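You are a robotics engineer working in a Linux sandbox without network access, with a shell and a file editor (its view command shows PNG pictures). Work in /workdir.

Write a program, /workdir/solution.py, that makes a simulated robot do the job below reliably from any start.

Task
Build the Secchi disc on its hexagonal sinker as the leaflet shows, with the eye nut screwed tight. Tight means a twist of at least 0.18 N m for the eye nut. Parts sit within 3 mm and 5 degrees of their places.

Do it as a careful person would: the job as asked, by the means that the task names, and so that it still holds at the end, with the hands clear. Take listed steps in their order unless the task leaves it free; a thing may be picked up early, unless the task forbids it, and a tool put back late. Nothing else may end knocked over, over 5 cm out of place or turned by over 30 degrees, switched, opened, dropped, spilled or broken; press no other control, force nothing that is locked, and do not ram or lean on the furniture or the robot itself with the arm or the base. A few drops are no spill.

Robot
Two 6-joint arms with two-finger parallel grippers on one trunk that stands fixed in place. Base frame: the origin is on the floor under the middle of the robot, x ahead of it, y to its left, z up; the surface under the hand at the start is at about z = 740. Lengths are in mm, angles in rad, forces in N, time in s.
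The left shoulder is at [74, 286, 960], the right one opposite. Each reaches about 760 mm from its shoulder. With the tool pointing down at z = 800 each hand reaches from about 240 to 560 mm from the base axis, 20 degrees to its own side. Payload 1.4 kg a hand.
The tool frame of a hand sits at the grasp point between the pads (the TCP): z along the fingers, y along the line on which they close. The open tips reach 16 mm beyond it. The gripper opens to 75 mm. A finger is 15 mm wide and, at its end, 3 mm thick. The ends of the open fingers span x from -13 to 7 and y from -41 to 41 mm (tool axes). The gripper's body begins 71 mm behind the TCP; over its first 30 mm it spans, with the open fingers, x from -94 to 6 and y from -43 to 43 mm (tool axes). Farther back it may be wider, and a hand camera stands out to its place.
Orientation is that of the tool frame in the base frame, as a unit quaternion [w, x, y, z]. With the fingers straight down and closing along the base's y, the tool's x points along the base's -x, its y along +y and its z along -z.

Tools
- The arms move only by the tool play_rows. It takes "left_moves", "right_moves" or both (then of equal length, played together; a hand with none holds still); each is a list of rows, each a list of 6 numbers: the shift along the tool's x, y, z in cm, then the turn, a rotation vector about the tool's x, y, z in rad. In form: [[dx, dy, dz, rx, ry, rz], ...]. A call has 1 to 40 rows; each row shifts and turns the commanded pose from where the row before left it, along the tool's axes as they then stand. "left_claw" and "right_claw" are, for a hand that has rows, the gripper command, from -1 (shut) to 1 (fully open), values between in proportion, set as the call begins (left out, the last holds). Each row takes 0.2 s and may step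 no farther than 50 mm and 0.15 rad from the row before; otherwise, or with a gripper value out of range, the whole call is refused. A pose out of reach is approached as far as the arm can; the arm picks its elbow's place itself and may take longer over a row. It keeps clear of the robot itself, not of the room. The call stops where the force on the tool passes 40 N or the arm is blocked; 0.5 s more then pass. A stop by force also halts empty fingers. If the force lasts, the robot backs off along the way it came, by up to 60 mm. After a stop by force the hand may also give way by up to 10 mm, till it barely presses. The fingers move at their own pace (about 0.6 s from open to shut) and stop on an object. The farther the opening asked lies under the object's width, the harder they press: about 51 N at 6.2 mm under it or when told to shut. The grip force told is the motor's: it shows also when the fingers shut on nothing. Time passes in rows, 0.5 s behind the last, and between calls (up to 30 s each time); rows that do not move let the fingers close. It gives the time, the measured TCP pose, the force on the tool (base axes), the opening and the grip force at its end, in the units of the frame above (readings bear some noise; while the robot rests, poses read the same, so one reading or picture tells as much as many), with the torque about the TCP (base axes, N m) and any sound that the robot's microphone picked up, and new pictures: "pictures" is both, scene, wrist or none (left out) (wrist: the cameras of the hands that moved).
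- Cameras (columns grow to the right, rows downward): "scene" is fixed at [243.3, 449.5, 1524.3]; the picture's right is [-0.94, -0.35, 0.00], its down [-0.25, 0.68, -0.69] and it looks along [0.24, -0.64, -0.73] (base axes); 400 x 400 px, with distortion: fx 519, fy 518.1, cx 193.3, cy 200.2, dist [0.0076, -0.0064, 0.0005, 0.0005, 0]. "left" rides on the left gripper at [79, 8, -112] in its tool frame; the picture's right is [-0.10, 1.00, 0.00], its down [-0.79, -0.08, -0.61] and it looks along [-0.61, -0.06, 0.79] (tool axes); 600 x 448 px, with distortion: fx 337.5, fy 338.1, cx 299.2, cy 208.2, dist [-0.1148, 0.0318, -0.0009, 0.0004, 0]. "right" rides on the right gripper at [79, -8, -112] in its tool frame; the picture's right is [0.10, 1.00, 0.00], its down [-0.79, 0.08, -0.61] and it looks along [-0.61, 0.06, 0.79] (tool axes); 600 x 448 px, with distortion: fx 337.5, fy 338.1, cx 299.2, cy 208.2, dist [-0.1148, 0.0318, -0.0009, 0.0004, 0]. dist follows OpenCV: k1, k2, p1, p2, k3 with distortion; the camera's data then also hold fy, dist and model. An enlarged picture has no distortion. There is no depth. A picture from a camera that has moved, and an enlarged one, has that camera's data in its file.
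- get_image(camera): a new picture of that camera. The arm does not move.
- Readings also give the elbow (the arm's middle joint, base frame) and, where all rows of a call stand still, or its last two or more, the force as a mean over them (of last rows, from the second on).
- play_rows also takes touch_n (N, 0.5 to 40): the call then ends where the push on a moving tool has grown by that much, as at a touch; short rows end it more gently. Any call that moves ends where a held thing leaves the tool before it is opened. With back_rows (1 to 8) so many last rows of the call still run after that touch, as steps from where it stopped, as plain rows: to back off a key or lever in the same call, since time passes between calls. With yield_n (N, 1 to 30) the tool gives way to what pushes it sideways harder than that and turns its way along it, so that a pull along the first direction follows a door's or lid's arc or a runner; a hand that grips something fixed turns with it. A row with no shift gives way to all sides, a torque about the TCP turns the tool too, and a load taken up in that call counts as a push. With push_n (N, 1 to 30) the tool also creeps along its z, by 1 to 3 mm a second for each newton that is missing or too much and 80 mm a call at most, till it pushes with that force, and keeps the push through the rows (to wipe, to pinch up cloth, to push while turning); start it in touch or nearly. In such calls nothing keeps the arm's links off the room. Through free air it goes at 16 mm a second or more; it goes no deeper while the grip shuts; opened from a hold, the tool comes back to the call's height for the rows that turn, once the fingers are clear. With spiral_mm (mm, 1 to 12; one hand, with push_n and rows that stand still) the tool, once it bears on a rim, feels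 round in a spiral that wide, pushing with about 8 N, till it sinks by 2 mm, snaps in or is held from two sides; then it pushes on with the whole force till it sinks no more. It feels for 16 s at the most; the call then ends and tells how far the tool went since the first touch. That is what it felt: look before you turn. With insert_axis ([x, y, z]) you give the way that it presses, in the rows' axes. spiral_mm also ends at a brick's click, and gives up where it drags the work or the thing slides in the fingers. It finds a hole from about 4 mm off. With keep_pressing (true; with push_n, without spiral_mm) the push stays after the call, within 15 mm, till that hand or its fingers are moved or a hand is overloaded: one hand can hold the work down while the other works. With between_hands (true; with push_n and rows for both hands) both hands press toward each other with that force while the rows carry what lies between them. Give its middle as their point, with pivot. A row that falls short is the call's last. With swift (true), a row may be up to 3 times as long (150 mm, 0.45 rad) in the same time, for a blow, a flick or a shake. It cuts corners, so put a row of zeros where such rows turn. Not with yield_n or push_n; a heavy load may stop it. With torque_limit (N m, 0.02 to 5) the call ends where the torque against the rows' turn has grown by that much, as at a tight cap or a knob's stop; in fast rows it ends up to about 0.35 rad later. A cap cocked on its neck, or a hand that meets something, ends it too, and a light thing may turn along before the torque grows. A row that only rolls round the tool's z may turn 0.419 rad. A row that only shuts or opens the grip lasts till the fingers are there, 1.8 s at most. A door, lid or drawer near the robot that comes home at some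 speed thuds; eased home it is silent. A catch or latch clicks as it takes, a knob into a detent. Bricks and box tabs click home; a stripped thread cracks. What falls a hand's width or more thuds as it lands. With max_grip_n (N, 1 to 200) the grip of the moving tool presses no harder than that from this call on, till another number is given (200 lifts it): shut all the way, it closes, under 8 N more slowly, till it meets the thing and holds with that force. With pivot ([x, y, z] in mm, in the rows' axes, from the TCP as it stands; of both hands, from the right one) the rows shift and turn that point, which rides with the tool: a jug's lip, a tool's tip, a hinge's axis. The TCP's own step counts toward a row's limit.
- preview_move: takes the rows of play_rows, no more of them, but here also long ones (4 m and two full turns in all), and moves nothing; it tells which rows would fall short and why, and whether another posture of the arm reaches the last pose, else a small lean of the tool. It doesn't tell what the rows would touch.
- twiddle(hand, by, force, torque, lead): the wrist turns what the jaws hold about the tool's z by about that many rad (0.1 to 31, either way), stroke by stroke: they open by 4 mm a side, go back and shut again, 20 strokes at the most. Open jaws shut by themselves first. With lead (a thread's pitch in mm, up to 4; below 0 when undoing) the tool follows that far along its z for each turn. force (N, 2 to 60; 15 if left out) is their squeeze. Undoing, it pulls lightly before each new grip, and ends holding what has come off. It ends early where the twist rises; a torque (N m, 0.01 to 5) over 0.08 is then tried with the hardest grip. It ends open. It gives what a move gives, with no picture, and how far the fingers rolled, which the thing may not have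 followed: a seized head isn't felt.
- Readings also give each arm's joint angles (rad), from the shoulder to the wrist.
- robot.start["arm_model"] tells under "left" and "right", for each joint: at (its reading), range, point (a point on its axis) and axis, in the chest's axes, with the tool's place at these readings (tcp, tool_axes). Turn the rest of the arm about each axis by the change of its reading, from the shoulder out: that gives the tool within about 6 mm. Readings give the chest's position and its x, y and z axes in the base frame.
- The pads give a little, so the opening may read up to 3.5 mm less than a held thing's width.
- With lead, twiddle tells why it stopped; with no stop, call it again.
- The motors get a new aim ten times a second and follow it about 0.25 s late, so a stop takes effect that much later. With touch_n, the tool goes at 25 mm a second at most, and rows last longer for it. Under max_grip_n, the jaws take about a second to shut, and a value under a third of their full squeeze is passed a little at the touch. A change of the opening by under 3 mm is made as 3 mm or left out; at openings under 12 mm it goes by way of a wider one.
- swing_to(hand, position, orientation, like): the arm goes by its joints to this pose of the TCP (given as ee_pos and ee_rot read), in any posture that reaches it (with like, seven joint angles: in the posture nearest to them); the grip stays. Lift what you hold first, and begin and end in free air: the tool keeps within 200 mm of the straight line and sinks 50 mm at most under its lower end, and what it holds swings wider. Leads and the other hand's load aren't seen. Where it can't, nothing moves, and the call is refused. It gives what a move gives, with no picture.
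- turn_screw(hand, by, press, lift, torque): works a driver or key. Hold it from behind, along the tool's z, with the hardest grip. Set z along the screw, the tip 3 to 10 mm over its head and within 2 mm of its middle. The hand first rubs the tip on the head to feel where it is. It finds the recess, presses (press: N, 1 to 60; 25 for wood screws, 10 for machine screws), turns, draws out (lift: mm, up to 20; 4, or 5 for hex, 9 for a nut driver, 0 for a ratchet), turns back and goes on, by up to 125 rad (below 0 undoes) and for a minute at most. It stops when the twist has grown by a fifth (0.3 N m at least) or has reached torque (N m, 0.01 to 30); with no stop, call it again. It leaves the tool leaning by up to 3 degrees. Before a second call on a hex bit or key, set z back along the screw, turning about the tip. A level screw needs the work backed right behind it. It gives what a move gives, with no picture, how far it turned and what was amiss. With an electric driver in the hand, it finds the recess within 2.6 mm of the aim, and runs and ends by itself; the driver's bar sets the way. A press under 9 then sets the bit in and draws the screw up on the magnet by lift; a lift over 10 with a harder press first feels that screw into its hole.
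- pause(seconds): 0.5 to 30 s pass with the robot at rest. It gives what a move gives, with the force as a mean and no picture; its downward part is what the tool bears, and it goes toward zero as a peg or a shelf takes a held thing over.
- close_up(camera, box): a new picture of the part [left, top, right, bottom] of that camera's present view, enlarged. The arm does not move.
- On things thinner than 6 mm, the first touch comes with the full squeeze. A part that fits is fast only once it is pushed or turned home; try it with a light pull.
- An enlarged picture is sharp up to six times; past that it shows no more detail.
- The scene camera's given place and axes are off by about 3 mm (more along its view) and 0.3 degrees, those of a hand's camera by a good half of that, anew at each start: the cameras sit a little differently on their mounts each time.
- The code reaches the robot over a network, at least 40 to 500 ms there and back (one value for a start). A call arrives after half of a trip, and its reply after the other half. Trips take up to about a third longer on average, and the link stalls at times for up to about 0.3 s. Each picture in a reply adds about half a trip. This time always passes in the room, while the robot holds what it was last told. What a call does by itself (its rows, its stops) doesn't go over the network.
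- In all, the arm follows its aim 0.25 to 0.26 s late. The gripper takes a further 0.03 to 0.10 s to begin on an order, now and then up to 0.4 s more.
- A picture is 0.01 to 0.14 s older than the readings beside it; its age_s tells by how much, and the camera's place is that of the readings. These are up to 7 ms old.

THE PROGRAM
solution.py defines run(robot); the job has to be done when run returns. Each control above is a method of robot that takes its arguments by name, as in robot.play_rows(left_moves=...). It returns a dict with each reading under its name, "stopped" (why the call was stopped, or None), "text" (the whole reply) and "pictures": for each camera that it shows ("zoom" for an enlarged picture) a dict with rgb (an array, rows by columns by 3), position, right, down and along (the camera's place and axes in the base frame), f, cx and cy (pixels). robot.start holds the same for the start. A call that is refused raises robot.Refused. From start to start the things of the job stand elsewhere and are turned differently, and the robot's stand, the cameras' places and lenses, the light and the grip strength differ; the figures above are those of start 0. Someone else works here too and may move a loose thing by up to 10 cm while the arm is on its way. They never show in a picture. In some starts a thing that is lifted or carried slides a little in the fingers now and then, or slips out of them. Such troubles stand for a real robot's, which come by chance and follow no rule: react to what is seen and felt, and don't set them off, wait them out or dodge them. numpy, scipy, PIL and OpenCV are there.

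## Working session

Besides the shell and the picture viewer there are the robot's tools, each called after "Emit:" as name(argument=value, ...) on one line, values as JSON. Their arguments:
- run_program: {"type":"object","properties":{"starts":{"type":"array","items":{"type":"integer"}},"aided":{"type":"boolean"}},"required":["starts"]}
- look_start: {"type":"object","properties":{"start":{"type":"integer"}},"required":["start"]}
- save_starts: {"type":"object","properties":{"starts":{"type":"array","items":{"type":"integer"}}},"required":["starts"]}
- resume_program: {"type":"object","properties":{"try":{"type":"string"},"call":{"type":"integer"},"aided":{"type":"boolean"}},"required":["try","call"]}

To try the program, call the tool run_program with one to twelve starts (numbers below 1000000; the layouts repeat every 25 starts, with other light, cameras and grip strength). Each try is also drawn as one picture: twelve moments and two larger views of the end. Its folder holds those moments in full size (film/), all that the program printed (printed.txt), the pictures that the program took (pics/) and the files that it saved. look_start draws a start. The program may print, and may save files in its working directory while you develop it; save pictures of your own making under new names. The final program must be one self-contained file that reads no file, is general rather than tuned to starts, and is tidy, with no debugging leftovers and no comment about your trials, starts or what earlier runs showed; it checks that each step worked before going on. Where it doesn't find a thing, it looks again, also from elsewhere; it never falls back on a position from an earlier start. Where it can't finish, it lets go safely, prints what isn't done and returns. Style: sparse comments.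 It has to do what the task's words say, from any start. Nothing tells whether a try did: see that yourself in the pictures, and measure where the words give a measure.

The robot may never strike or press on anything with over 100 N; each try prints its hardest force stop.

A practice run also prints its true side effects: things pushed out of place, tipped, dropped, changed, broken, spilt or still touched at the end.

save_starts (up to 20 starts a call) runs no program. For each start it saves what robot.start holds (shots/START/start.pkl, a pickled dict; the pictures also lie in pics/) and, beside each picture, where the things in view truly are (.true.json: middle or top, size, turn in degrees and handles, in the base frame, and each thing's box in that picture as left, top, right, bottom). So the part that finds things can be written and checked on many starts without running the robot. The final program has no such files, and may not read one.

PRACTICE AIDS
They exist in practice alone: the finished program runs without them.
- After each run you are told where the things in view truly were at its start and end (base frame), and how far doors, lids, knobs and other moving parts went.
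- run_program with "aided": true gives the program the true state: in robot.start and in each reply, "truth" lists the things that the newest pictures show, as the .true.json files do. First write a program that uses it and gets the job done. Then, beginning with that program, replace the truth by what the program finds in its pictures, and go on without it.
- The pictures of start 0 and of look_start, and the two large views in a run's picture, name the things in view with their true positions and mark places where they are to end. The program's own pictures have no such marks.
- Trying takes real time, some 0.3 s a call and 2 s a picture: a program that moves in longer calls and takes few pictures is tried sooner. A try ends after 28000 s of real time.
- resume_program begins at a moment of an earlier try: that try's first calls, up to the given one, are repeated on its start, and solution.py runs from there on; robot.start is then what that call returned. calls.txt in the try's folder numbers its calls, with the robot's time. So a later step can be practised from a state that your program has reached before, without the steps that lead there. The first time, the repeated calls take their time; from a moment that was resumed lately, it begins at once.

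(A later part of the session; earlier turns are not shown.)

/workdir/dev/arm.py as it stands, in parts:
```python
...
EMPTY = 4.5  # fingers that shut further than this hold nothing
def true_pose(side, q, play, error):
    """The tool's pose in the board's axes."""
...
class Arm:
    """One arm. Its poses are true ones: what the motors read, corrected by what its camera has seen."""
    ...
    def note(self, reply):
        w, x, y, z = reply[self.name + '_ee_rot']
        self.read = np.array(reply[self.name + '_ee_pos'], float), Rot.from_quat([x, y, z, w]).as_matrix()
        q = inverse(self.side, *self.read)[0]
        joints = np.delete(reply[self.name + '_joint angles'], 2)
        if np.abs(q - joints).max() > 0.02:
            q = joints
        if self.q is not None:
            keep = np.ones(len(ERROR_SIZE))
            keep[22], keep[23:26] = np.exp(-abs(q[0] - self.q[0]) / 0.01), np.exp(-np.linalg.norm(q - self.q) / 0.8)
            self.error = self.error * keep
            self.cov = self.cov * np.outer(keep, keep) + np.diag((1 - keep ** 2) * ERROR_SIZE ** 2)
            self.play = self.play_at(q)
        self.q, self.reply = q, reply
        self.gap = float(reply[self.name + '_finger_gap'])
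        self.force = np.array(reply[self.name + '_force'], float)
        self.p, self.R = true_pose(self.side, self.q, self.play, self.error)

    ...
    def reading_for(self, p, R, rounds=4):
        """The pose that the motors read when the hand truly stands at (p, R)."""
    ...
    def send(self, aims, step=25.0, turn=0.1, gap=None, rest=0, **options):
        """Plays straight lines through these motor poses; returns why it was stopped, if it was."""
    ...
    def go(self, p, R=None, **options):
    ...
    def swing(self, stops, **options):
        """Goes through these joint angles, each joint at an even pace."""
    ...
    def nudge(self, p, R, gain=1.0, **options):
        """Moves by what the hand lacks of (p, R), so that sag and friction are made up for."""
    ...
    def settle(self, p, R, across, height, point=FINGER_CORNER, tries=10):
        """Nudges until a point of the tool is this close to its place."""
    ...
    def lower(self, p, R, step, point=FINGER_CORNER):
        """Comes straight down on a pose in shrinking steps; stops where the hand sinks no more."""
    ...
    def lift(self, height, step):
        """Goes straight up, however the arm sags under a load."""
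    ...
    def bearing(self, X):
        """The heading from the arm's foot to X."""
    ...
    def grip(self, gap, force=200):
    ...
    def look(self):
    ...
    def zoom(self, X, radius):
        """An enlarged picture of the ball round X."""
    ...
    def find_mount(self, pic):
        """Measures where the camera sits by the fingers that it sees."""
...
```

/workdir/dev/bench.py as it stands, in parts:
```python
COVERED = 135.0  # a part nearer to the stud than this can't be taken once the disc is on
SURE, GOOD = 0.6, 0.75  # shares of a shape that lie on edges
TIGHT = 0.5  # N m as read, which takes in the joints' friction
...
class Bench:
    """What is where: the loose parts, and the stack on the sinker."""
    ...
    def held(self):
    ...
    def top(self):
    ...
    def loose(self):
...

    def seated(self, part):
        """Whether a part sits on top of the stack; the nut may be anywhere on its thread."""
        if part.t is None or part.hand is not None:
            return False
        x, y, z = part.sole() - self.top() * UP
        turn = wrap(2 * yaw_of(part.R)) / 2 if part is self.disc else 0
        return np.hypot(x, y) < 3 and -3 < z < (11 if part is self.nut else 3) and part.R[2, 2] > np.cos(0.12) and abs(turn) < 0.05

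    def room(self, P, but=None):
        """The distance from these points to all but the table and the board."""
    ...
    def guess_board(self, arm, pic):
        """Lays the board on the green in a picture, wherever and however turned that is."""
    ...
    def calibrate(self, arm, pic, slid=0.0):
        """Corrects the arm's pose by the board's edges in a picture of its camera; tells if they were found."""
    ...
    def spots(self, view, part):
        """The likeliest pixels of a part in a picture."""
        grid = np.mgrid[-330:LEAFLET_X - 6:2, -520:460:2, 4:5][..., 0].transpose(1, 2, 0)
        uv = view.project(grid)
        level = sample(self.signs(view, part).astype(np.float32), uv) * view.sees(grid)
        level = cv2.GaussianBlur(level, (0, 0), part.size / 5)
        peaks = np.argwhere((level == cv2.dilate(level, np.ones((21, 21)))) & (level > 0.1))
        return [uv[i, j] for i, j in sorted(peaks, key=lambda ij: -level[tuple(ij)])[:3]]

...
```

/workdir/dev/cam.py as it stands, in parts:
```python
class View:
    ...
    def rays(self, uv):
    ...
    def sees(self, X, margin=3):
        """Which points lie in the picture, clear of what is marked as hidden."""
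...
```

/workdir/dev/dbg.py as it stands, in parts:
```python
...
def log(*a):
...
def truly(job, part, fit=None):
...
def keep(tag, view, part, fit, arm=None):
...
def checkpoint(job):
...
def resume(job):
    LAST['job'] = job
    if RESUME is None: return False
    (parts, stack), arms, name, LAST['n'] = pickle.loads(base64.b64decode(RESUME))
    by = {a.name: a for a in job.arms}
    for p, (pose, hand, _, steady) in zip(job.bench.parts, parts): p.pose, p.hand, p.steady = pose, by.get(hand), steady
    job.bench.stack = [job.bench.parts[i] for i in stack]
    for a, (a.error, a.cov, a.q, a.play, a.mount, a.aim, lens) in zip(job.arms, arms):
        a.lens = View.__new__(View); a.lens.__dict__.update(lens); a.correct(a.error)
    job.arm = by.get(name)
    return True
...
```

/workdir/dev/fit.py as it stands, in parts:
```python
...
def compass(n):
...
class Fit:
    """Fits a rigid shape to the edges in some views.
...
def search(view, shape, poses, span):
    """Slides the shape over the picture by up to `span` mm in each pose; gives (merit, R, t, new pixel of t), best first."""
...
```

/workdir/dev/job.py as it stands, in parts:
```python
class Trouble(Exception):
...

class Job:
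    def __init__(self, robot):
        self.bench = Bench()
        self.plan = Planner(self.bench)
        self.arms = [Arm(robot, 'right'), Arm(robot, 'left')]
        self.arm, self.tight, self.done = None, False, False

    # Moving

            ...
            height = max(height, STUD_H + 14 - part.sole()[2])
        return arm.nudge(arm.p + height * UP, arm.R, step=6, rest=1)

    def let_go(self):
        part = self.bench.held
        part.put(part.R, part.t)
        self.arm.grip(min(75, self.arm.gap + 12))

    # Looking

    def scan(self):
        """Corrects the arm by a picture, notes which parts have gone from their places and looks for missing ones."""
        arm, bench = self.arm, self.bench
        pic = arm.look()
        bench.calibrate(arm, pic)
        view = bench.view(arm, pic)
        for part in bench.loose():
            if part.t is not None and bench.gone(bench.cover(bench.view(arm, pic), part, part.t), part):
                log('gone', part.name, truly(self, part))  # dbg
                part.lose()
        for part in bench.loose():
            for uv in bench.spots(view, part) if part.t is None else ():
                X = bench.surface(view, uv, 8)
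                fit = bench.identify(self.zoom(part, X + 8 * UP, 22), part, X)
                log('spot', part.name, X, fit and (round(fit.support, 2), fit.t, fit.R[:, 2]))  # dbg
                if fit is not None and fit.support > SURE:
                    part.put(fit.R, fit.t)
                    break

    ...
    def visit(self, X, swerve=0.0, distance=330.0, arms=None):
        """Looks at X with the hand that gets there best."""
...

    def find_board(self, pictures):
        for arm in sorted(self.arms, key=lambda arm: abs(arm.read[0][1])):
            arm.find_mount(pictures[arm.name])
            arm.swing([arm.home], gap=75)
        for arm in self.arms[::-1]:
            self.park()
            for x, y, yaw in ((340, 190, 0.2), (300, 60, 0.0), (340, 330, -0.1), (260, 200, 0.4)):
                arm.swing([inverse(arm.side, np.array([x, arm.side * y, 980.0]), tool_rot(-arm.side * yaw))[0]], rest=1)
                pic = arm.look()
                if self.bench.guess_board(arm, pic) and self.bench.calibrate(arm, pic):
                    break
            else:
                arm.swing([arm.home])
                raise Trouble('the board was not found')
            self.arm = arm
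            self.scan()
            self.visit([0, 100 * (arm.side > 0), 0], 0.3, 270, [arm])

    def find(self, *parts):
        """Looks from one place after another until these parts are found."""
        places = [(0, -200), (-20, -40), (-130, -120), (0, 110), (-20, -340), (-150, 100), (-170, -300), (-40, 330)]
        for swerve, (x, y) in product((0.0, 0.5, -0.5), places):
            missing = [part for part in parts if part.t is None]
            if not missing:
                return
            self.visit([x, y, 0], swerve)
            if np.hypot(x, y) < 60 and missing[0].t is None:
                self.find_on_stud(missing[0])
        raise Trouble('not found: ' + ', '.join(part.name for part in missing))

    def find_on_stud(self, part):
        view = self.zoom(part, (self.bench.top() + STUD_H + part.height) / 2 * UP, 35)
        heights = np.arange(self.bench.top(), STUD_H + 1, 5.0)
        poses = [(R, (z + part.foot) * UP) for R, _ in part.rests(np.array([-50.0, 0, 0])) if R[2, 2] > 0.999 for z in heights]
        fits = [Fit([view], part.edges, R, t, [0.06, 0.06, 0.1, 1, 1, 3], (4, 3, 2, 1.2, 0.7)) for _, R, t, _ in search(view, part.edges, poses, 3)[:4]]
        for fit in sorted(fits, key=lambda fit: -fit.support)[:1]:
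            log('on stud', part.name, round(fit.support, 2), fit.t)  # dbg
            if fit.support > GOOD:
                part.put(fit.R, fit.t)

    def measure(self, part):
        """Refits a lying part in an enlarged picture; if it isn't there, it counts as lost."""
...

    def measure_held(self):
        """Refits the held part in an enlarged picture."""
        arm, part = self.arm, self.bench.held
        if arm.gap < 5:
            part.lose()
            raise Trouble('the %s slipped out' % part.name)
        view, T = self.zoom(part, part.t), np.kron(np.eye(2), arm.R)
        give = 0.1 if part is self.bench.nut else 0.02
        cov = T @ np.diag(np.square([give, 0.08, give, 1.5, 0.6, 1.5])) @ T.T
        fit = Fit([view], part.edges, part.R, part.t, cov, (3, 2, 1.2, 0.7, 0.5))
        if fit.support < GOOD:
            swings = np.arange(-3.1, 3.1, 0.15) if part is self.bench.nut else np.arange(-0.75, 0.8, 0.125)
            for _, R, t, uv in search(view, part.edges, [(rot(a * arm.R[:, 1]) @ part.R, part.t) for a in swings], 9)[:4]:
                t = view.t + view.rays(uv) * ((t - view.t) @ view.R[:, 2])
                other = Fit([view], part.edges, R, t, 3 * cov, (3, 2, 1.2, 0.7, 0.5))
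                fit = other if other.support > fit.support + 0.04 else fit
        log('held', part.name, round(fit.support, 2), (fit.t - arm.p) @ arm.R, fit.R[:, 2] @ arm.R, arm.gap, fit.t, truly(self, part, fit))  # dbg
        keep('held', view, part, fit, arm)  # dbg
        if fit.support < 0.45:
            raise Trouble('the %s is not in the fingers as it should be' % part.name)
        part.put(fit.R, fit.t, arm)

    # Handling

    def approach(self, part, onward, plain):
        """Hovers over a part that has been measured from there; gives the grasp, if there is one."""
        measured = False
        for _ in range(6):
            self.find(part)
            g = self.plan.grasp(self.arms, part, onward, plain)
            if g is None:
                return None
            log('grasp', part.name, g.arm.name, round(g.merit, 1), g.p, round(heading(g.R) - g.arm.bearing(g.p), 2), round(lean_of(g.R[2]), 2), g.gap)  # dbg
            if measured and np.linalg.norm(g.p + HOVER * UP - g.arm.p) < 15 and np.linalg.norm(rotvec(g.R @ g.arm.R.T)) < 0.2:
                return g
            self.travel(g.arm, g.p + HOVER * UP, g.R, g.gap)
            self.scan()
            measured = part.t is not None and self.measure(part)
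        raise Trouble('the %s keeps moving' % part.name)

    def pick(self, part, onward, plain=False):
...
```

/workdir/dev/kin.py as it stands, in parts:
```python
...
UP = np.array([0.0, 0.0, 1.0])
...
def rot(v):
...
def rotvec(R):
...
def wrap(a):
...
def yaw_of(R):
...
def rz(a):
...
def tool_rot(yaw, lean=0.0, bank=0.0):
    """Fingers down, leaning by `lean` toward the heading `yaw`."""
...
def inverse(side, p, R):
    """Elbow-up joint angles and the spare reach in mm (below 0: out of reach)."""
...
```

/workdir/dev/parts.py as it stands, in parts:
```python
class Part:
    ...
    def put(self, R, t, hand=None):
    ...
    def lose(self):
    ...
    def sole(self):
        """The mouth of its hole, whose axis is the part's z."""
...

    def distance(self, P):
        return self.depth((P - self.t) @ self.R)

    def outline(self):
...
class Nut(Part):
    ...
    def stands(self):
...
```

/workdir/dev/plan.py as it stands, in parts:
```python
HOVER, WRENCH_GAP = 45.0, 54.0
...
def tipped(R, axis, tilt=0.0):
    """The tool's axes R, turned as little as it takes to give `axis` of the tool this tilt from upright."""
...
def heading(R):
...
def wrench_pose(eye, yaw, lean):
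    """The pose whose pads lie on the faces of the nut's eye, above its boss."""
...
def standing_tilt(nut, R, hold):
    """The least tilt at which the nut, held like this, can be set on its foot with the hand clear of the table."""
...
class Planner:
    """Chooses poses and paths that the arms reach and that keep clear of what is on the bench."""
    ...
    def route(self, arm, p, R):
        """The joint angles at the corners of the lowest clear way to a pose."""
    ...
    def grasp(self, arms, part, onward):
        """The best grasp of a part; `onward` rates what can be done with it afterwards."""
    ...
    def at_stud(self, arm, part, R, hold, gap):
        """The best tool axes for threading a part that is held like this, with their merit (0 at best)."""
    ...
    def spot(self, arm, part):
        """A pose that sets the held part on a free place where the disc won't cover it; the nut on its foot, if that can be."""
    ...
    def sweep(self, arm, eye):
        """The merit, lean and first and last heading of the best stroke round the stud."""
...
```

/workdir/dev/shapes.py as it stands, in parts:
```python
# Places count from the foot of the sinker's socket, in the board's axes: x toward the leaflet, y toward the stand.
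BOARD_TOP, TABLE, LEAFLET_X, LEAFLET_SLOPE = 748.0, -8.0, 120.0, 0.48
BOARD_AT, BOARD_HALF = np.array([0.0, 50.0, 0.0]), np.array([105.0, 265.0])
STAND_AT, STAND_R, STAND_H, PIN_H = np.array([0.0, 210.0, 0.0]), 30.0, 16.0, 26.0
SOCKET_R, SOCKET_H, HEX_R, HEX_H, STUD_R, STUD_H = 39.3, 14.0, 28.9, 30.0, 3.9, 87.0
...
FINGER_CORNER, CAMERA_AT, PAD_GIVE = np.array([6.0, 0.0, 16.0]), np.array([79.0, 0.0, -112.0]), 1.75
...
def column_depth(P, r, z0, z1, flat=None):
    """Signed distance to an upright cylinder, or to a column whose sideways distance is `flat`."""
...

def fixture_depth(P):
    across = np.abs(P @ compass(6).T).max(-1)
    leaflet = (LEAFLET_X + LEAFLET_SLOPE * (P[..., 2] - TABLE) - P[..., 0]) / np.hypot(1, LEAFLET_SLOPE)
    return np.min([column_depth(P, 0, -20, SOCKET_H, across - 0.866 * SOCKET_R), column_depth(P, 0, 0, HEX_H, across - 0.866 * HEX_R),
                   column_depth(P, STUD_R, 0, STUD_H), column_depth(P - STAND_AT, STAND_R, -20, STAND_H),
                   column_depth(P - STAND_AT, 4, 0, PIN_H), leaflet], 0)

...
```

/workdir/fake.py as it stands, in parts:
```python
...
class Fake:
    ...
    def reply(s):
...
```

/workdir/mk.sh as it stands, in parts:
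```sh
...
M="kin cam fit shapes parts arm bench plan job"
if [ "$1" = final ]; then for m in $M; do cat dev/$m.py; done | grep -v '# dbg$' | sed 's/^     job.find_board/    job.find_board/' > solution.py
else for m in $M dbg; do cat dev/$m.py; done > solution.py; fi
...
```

View /workdir/m.png

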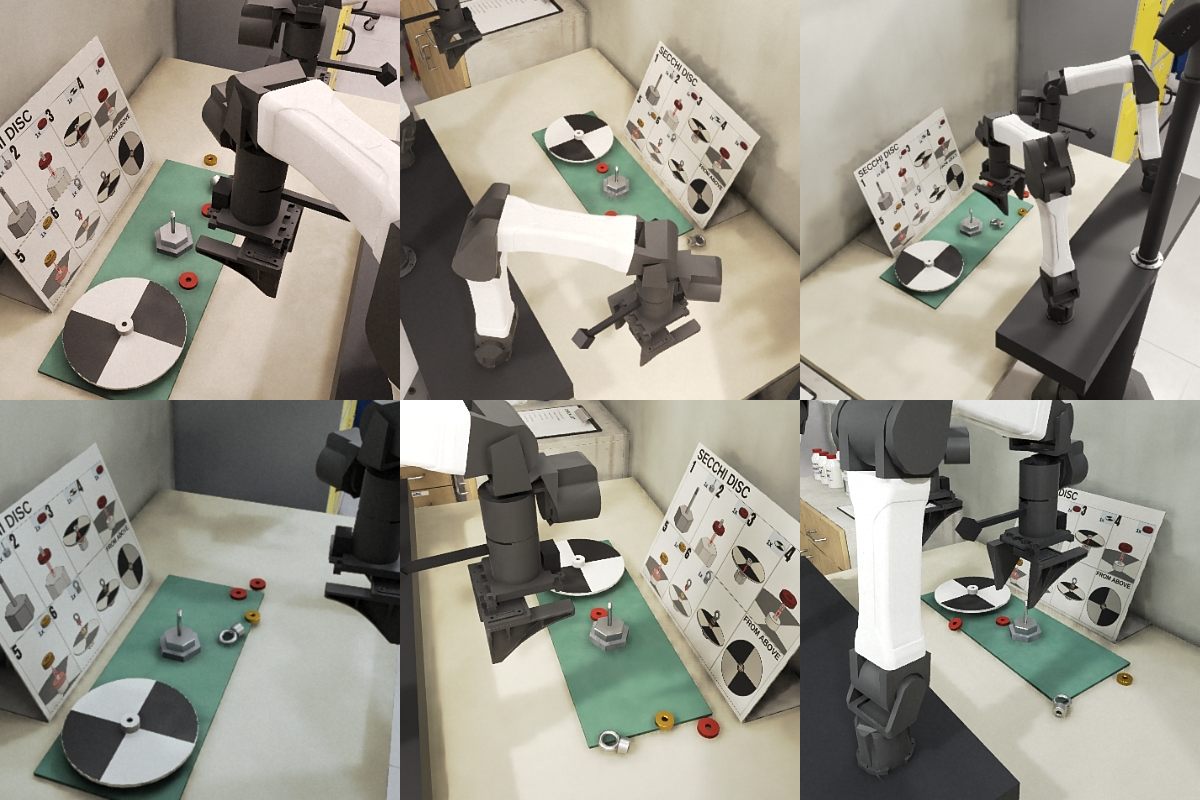

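```bash
cd /workdir && python3 - <<'E'
def sub(f,a,b):
    s=open(f).read(); assert s.count(a)==1,(f,a,s.count(a)); open(f,'w').write(s.replace(a,b))
f='dev/shapes.py'
sub(f,"BOARD_TOP, TABLE, LEAFLET_X, LEAFLET_SLOPE = 748.0, -8.0, 120.0, 0.48","BOARD_TOP, TABLE, WALL_X = 748.0, -8.0, 250.0\nLEAFLET_X, LEAFLET_HALF, LEAFLET_SLOPE = 120.0, 255.0, 0.48")
sub(f,'''def fixture_depth(P):
    across = np.abs(P @ compass(6).T).max(-1)
    leaflet = (LEAFLET_X + LEAFLET_SLOPE * (P[..., 2] - TABLE) - P[..., 0]) / np.hypot(1, LEAFLET_SLOPE)
''','''def backdrop_depth(P):
    leaflet = (LEAFLET_X + LEAFLET_SLOPE * (P[..., 2] - TABLE) - P[..., 0]) / np.hypot(1, LEAFLET_SLOPE)
    return np.minimum(np.maximum(leaflet, np.abs(P[..., 1]) - LEAFLET_HALF), WALL_X + 0.3 * P[..., 2] - P[..., 0])


def fixture_depth(P):
    across = np.abs(P @ compass(6).T).max(-1)
''')
sub(f,"column_depth(P - STAND_AT, 4, 0, PIN_H), leaflet], 0)","column_depth(P - STAND_AT, 4, 0, PIN_H), backdrop_depth(P)], 0)")
f='dev/bench.py'
sub(f,'''        grid = np.mgrid[-330:LEAFLET_X - 6:2, -520:460:2, 4:5][..., 0].transpose(1, 2, 0)''','''        grid = np.mgrid[-330:WALL_X - 30:2, -520:460:2, 4:5][..., 0].transpose(1, 2, 0)''')
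sub(f,"* view.sees(grid)\n","* view.sees(grid) * (backdrop_depth(grid) > 10)\n")
sub(f,'''    def seated(self, part):''','''    def next_part(self):
        rest = [part for part in (*self.cushions, self.collar, self.nut) if part not in self.stack]
        if len(self.stack) == 1:
            return self.disc
        return min(rest[:-2], key=lambda part: np.inf if part.t is None else np.linalg.norm(part.t[:2]), default=rest[0])

    def seated(self, part):''')
f='dev/job.py'
s=open(f).read()
i=s.index("class Job:");j=s.index("    # Looking")
s=s[:i]+'''class OutOfReach(Trouble):
    pass


class Job:
    def __init__(self, robot):
        self.bench = Bench()
        self.plan = Planner(self.bench)
        self.arms = [Arm(robot, 'right'), Arm(robot, 'left')]
        self.arm, self.board_found, self.undoing, self.tight = None, False, False, False

    # Moving

    def park(self):
        if self.arm is not None:
            self.travel(self.arm, *true_pose(self.arm.side, self.arm.home, 0, self.arm.error))
            self.arm = None

    def travel(self, arm, p, R, gap=None):
        if arm is not self.arm:
            self.park()
        self.arm = arm
        if gap is not None and abs(gap - arm.gap) > 3:
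            arm.grip(gap)
        free, stops = self.plan.route(arm, p, R)
        log('travel', arm.name, p, round(free, 1), len(stops))  # dbg
        if free < -2:
            raise Trouble('no clear way for the %s hand' % arm.name)
        sag = arm.sag() if self.bench.held is self.bench.disc else 0
        for q in stops:
            if arm.swing([q + sag], rest=1):
                raise Trouble('the %s hand was stopped on its way' % arm.name)

    def rise(self, height):
        """Goes straight up; what is on the stud is taken right off it."""
        part = self.bench.held
        if part is not None and np.linalg.norm(part.sole()[:2]) < 10:
            height = max(height, STUD_H + 20 - part.sole()[2])
        self.arm.lift(height, 10 if part is self.bench.disc else height)

    def let_go(self):
        part = self.bench.held
        R = tipped(part.R, UP) if part.R[2, 2] > 0.9 else part.R
        part.put(R, part.t + 0.5 * part.foot * (R - part.R)[:, 2])
        self.arm.grip(min(75, self.arm.gap + 14))

'''+s[j:]
a='''            if part.t is not None and bench.gone'''
i=s.index("    def find_board(self");j=s.index("    def find_on_stud")
s=s[:i]+'''    def find_board(self, pictures):
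        """Lets each arm find the board and learn its own errors from it."""
        for arm in sorted(self.arms, key=lambda arm: abs(arm.read[0][1])):
            arm.find_mount(pictures[arm.name])
            arm.swing([arm.home], gap=75)
        for arm in self.arms[::-1]:
            self.park()
            for x, y, yaw in ((340, 190, 0.2), (300, 60, 0.0), (340, 330, -0.1), (260, 200, 0.4)):
                arm.swing([inverse(arm.side, np.array([x, arm.side * y, 980.0]), tool_rot(-arm.side * yaw))[0]], rest=1)
                pic = arm.look()
                if self.bench.guess_board(arm, pic) and self.bench.calibrate(arm, pic):
                    break
            else:
                arm.swing([arm.home])
                raise Trouble('the board was not found')
            self.arm = arm
            self.scan()
            self.visit([0, 100 * (arm.side > 0), 0], 0.3, 270, [arm])
        self.board_found = True

    def find(self, part):
        """Looks from one place after another until a part is found."""
        places = [(0, -200), (-20, -40), (-130, -120), (0, 110), (-20, -340), (-150, 100), (-170, -300), (-40, 330)]
        if part.last_seen is not None:
            places.insert(0, part.last_seen[:2])
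        for swerve, (x, y) in product((0.0, 0.5, -0.5), places):
            if part.t is None:
                self.visit([x, y, 0], swerve)
            if part.t is None and np.hypot(x, y) < 60:
                self.find_on_stud(part)
        if part.t is None:
            raise OutOfReach('the %s was not found' % part.name)

'''+s[j:]
i=s.index("    def measure_held(self")
s=s[:i]+'''    def measure_held(self):
        """Refits the held part in an enlarged picture."""
        arm, part = self.arm, self.bench.held
        if arm.gap < EMPTY:
            raise Trouble('the %s slipped out' % part.name)
        view, T = self.zoom(part, part.t), np.kron(np.eye(2), arm.R)
        give = 0.1 if part is self.bench.nut else 0.02
        cov = T @ np.diag(np.square([give, 0.08, give, 1.5, 0.6, 1.5])) @ T.T
        fit = first = Fit([view], part.edges, part.R, part.t, cov, (3, 2, 1.2, 0.7, 0.5))
        if fit.support < GOOD:
            poses = [(rot(a * arm.R[:, 1]) @ part.R, part.t) for a in np.arange(-0.75, 0.8, 0.125)]
            for _, R, t, uv in search(view, part.edges, poses, 9)[:4]:
                t = view.t + view.rays(uv) * ((t - view.t) @ view.R[:, 2])
                other = Fit([view], part.edges, R, t, 3 * cov, (3, 2, 1.2, 0.7, 0.5))
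                if other.support > fit.support + 0.04 and other.count > 0.7 * first.count:
                    fit = other
        log('held', part.name, round(fit.support, 2), fit.count, (fit.t - arm.p) @ arm.R, fit.R[:, 2] @ arm.R, arm.gap, fit.t, truly(self, part, fit))  # dbg
        keep('held', view, part, fit, arm)  # dbg
        if fit.support < 0.45:
            raise Trouble('the %s is not in the fingers as it should be' % part.name)
        part.put(fit.R, fit.t, arm)

    # Handling

    def approach(self, part, onward):
        """Hovers over a part that has been measured from there; gives the grasp."""
        measured = False
        for _ in range(6):
            self.find(part)
            g = self.plan.grasp(self.arms, part, onward)
            if g is None:
                part.lose()
                raise OutOfReach('there is no way to take the %s' % part.name)
            log('grasp', part.name, g.arm.name, round(g.merit, 1), g.p, round(wrap(heading(g.R) - g.arm.bearing(g.p)), 2), round(np.arctan2(-g.R[2, 0], -g.R[2, 2]), 2), g.gap)  # dbg
            if measured and np.linalg.norm(g.p + HOVER * UP - g.arm.p) < 15 and np.linalg.norm(rotvec(g.R @ g.arm.R.T)) < 0.2:
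                return g
            self.travel(g.arm, g.p + HOVER * UP, g.R, g.gap)
            self.scan()
            measured = part.t is not None and self.measure(part)
        raise Trouble('the %s keeps moving' % part.name)

    def pick(self, part, onward):
        """Takes a part with a grasp that `onward` rates well."""
        g = self.approach(part, onward)
        arm, planned = g.arm, part.t
        arm.go(g.p + 14 * UP, g.R, step=8, gap=g.gap)
        arm.settle(g.p + 14 * UP, g.R, 2.0, 3.0)
        self.bench.calibrate(arm, arm.look())
        for _ in range(6):
            if not self.measure(part) or np.linalg.norm(part.t - planned) > 6:
                raise Trouble('the %s is not where it was' % part.name)
            p = g.p + (part.t - planned) * [1, 1, 0.5]
            miss = arm.miss(p, g.R, FINGER_CORNER) @ rz(heading(g.R))
            log('miss', miss, arm.force)  # dbg
            if (np.abs(miss) < [1.7, 2.5, 1.7]).all():
                break
            arm.settle(p + 4 * UP, g.R, 1.0, 1.8)
            arm.lower(p, g.R, 3)
        else:
            raise Trouble('the fingers do not get to the %s' % part.name)
        arm.grip(0, part.force)
        log('gap', arm.gap, arm.reply[arm.name + '_gripper_force'], arm.p - p, arm.force)  # dbg
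        if not -5 < arm.gap - g.width < 3:
            arm.grip(g.gap)
            raise Trouble('the fingers missed the %s' % part.name)
        part.put(part.R, part.t, arm)
        part.steady = False
        self.rise(HOVER)
        self.measure_held()

    def set_aside(self):
        arm, part = self.arm, self.bench.held
        for _ in range(3):
            pose = self.plan.spot(arm, part)
            if pose is None:
                raise Trouble('there is no free place for the %s' % part.name)
            self.travel(arm, pose[0] + 30 * UP, pose[1])
            self.scan()
            if self.bench.room(part.outline() - 20 * UP).min() > 5:
                break
        arm.settle(pose[0] + 12 * UP, pose[1], 3, 4)
        arm.lower(*pose, 5)
        log('aside', part.name, part.t, part.R[:, 2], arm.p - pose[0], truly(self, part))  # dbg
        self.let_go()
        self.rise(HOVER)
        self.scan()
        if part.t is not None:
            self.measure(part)

    def move_aside(self, part):
        """Moves a part out of the way; the nut is stood up, or else laid so that it can be."""
        def onward(arm, R, hold, gap):
            tilt = standing_tilt(part, R, hold) if part is self.bench.nut else 0.0
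            return -30.0 if tilt is None else -30 * tilt
        self.pick(part, onward)
        self.set_aside()

    def pose_for(self, X, R):
        """The tool's pose, near the axes R, that holds the part upright with the mouth of its hole at X."""
        part = self.bench.held
        Rh, th = part.pose
        R = tipped(R, Rh[:, 2])
        if part is self.bench.disc:
            R = rz(-wrap(2 * yaw_of(R @ Rh)) / 2) @ R
        return X - R @ part.mouth(), R

    def aim_at_stud(self, xy, R):
        """Holds the part's mouth just over the stud."""
        arm, part = self.arm, self.bench.held
        for _ in range(3):
            arm.settle(*self.pose_for(np.r_[xy, STUD_H + 3.5], R), 0.6, 1.5, part.mouth())
            self.bench.calibrate(arm, arm.look())
            self.measure_held()
            if np.linalg.norm(part.sole()[:2] - xy) < 1.0 and part.R[2, 2] > np.cos(0.03):
                break

    def thread(self):
        """Puts the held part over the stud and lowers it as far as it goes; each miss tells where the stud is not."""
        arm, part, bench = self.arm, self.bench.held, self.bench
        _, R = self.plan.at_stud(arm, part, arm.R, part.pose, arm.gap + 14)
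        if R is None:
            raise Trouble('the %s cannot be brought to the stud as it is held' % part.name)
        self.travel(arm, *self.pose_for((STUD_H + (30 if part is bench.disc else 18)) * UP, R))
        bench.calibrate(arm, arm.look())
        self.measure_held()
        places = np.mgrid[-6:6.1:0.5, -5:5.1:0.5].reshape(2, -1).T
        odds = np.exp(-0.5 * np.square(places / [2.3, 1.4]).sum(1))
        places = places @ rz(heading(R))[:2, :2].T
        entered = STUD_H - (2.3 if part is bench.nut else 4.5)

        def near(xy):
            return np.exp(-0.5 * (np.linalg.norm(places - xy, axis=1) / 1.3) ** 3)
        for _ in range(12):
            xy = max(places, key=lambda xy: near(xy) @ odds)
            self.aim_at_stud(xy, R)
            above, start = arm.aim, part.sole()[:2]
            arm.lower(*self.pose_for(np.r_[xy, STUD_H - 7], R), 2.5, part.mouth())
            self.measure_held()
            log('try', xy, start, part.sole())  # dbg
            if part.sole()[2] < entered:
                break
            odds *= (1 - 0.55 * near((start + xy) / 2)) * (1 - 0.7 * near(part.sole()[:2]))
            arm.send([(above[0] + 4 * UP, above[1])], step=4)
        else:
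            raise Trouble('the %s does not find the stud' % part.name)
        if part is not bench.nut:
            arm.lower(*self.pose_for(np.r_[part.sole()[:2], bench.top() + 0.5], R), 7, part.mouth())
        self.let_go()
        self.rise(max(HOVER, STUD_H + 30 - arm.p[2]))

    def inspect(self, part):
        """Measures a part that should sit on the stud; tells whether it does."""
        self.visit(part.t, 0.0, 320 if part is self.bench.disc else 240)
        return part.t is not None and self.measure(part) and self.bench.seated(part)

    def mount(self, part):
        bench = self.bench
        if not bench.seated(part):
            self.pick(part, lambda arm, R, hold, gap: max(-60, self.plan.at_stud(arm, part, R, hold, gap)[0]))
            self.thread()
            if not self.inspect(part):
                raise Trouble('the %s does not sit on the stud' % part.name)
        part.put(tipped(part.R, UP), (part.t[2] if part is bench.nut else bench.top() + part.foot) * UP)
        part.steady = True
        bench.stack.append(part)

    # Screwing

    def stroke(self, eye, yaw, last, lean):
        """Turns the nut on with a light grip, which gives way at the stop, and from there in small steps with a growing one."""
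        arm, force = self.arm, 12
        arm.grip(0, force)
        log('stroke', arm.gap, arm.twist, truly(self, self.bench.nut))  # dbg
        while arm.twist < TIGHT:
            if arm.gap < EMPTY:
                raise Trouble('the fingers missed the eye nut')
            if yaw < last + 0.01:
                return False
            resists = arm.gap > 10 or arm.twist > 0.25
            force = max(force + 5, 22) if resists else 12
            yaw = max(yaw - (0.03 if resists else 0.35), last)
            stopped = arm.nudge(*wrench_pose(eye, yaw, lean), 0.6 if resists else 1.0, turn=0.08, gap=0, max_grip_n=min(force, 50), rest=2 * resists)
            log('turn', round(yaw, 2), force, arm.twist, arm.gap, arm.force, arm.p - wrench_pose(eye, yaw, lean)[0])  # dbg
            if stopped:
                raise Trouble('the hand was stopped while it turned the eye nut')
        return True

    def screw(self):
        bench, nut = self.bench, self.bench.nut
        sweeps = {arm: self.plan.sweep(arm, nut.t) for arm in self.arms}
        arm = max(self.arms, key=lambda arm: sweeps[arm][0] + 0.25 * (arm is self.arm))
        _, lean, first, last = sweeps[arm]
        log('sweep', arm.name, np.array(sweeps[arm]))  # dbg
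        yaw, eye, tight = (first + last) / 2, nut.t.copy(), False
        self.travel(arm, *wrench_pose(eye + HOVER * UP, yaw, lean), gap=WRENCH_GAP)
        bench.calibrate(arm, arm.look())
        arm.go(*wrench_pose(eye, yaw, lean), step=10)
        for count in range(24):
            arm.send([arm.reading_for(*wrench_pose(eye, a, lean)) for a in np.linspace(yaw, first, 20)[1:]], turn=0.13)
            if count % 4 == 0:
                bench.calibrate(arm, arm.look(), 0.05)
            arm.settle(*wrench_pose(eye, first, lean), 1.5, 2.0, tries=6)
            try:
                tight = self.stroke(eye, first, last, lean)
            finally:
                arm.grip(WRENCH_GAP)
            if tight:
                break
            yaw, eye[2] = last, max(eye[2] - 0.6, bench.top() + nut.foot)
        self.rise(HOVER)
        return tight

    def fasten(self):
        """Screws the nut on and checks that it stopped on the collar."""
        bench, nut = self.bench, self.bench.nut
        try:
            tight = self.screw()
        finally:
            bench.stack.remove(nut)
            nut.lose()
        self.find(nut)
        if not self.inspect(nut):
            raise Trouble('the eye nut is not on the stud')
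        self.mount(nut)
        if not tight or nut.sole()[2] > bench.top() + 2.5:
            raise Trouble('the eye nut is not tight on the collar')
        self.tight = True

    # The whole job

    def step(self):
        bench = self.bench
        if bench.held is not None:
            return self.set_aside()
        if bench.nut in bench.stack:
            return self.fasten()
        if self.undoing and bench.disc in bench.stack:
            return self.move_aside(bench.stack.pop())
        self.undoing = False
        for part in bench.loose() if bench.disc not in bench.stack else ():
            self.find(part)
        part = bench.next_part()
        self.find(part)
        if part is bench.nut and not part.stands():
            return self.move_aside(part)
        if part is bench.disc:
            for other in bench.loose():
                if other is not part and np.linalg.norm(other.t[:2]) < COVERED:
                    return self.move_aside(other)
        self.mount(part)

    def back_off(self):
        if self.arm is not None:
            self.rise(30)
            if self.bench.held is not None and self.arm.gap < EMPTY:
                self.bench.held.lose()

    def work(self, robot):
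        misses = 0
        for _ in range(40):
            try:
                if not self.board_found:
                    self.find_board(robot.start['pictures'])
                checkpoint(self)  # dbg
                self.step()
            except (Trouble, robot.Refused) as trouble:
                print('Trying again:', trouble)
                misses = misses + 1 if isinstance(trouble, OutOfReach) else 0
                self.undoing = misses == 2
                self.back_off()
            if self.tight or misses > 3:
                break

    def finish(self):
        """Leaves the hands empty and clear."""
        if self.bench.held is not None:
            try:
                self.set_aside()
            except Trouble:
                self.back_off()
        if self.bench.held is not None:
            self.arm.lower(np.r_[self.arm.p[:2], TABLE], self.arm.R, 8)
            self.let_go()
            self.rise(HOVER)
        self.park()


def run(robot):
    job = Job(robot)
    resume(job)  # dbg
    try:
        job.work(robot)
        job.finish()
    except (Trouble, robot.Refused) as trouble:
        print('The hands are not clear:', trouble)
    missing = [part.name for part in job.bench.parts if part not in job.bench.stack]
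    if missing:
        print('Not done: not on the sinker:', ', '.join(missing))
    print('The Secchi disc is built and its eye nut is tight.' if job.tight else 'Not done: the eye nut is not tight.')
'''
open(f,'w').write(s)
f='dev/parts.py'
sub(f,'''    def distance(self, P):''','''    def mouth(self):
        """That mouth in the axes of the hand that holds it."""
        return self.pose[1] - self.foot * self.pose[0][:, 2]

    def distance(self, P):''')
f='dev/arm.py'
sub(f,"""        self.force = np.array(reply[self.name + '_force'], float)
""","""        self.twist = float(reply[self.name + '_ft_torque'][2])
        self.force = np.array(reply[self.name + '_force'], float)  # dbg
""")
E
sed -i "s/ | sed 's\/^     job.find_board\/    job.find_board\/'//" mk.sh; cat mk.sh; sed -i 's/^    job.arm = by.get(name)$/    job.arm, job.board_found = by.get(name), True/' dev/dbg.py; grep -n "job.arm" dev/dbg.py | cut -c1-100
```

```text
#!/bin/bash
# mk.sh -> dev build ;  mk.sh resume RUNDIR CALL -> dev build with a checkpoint ; mk.sh final -> stripped build
cd /workdir
M="kin cam fit shapes parts arm bench plan job"
if [ "$1" = final ]; then for m in $M; do cat dev/$m.py; done | grep -v '# dbg$' > solution.py
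else for m in $M dbg; do cat dev/$m.py; done > solution.py; fi
if [ "$1" = resume ]; then python3 -c "
import pickle,base64;print('RESUME =',base64.b64encode(pickle.load(open('runs/$2/ck.pkl','rb'))[$3]))" >> solution.py; fi
python3 -c "import ast;ast.parse(open('solution.py').read())"
29:    LAST['ck'][LAST['n']] = pickle.dumps((bench_state(job.bench), [(a.error, a.cov, a.q, a.play, 
35:    by = {a.name: a for a in job.arms}
38:    for a, (a.error, a.cov, a.q, a.play, a.mount, a.aim, lens) in zip(job.arms, arms):
40:    job.arm, job.board_found = by.get(name), True
```

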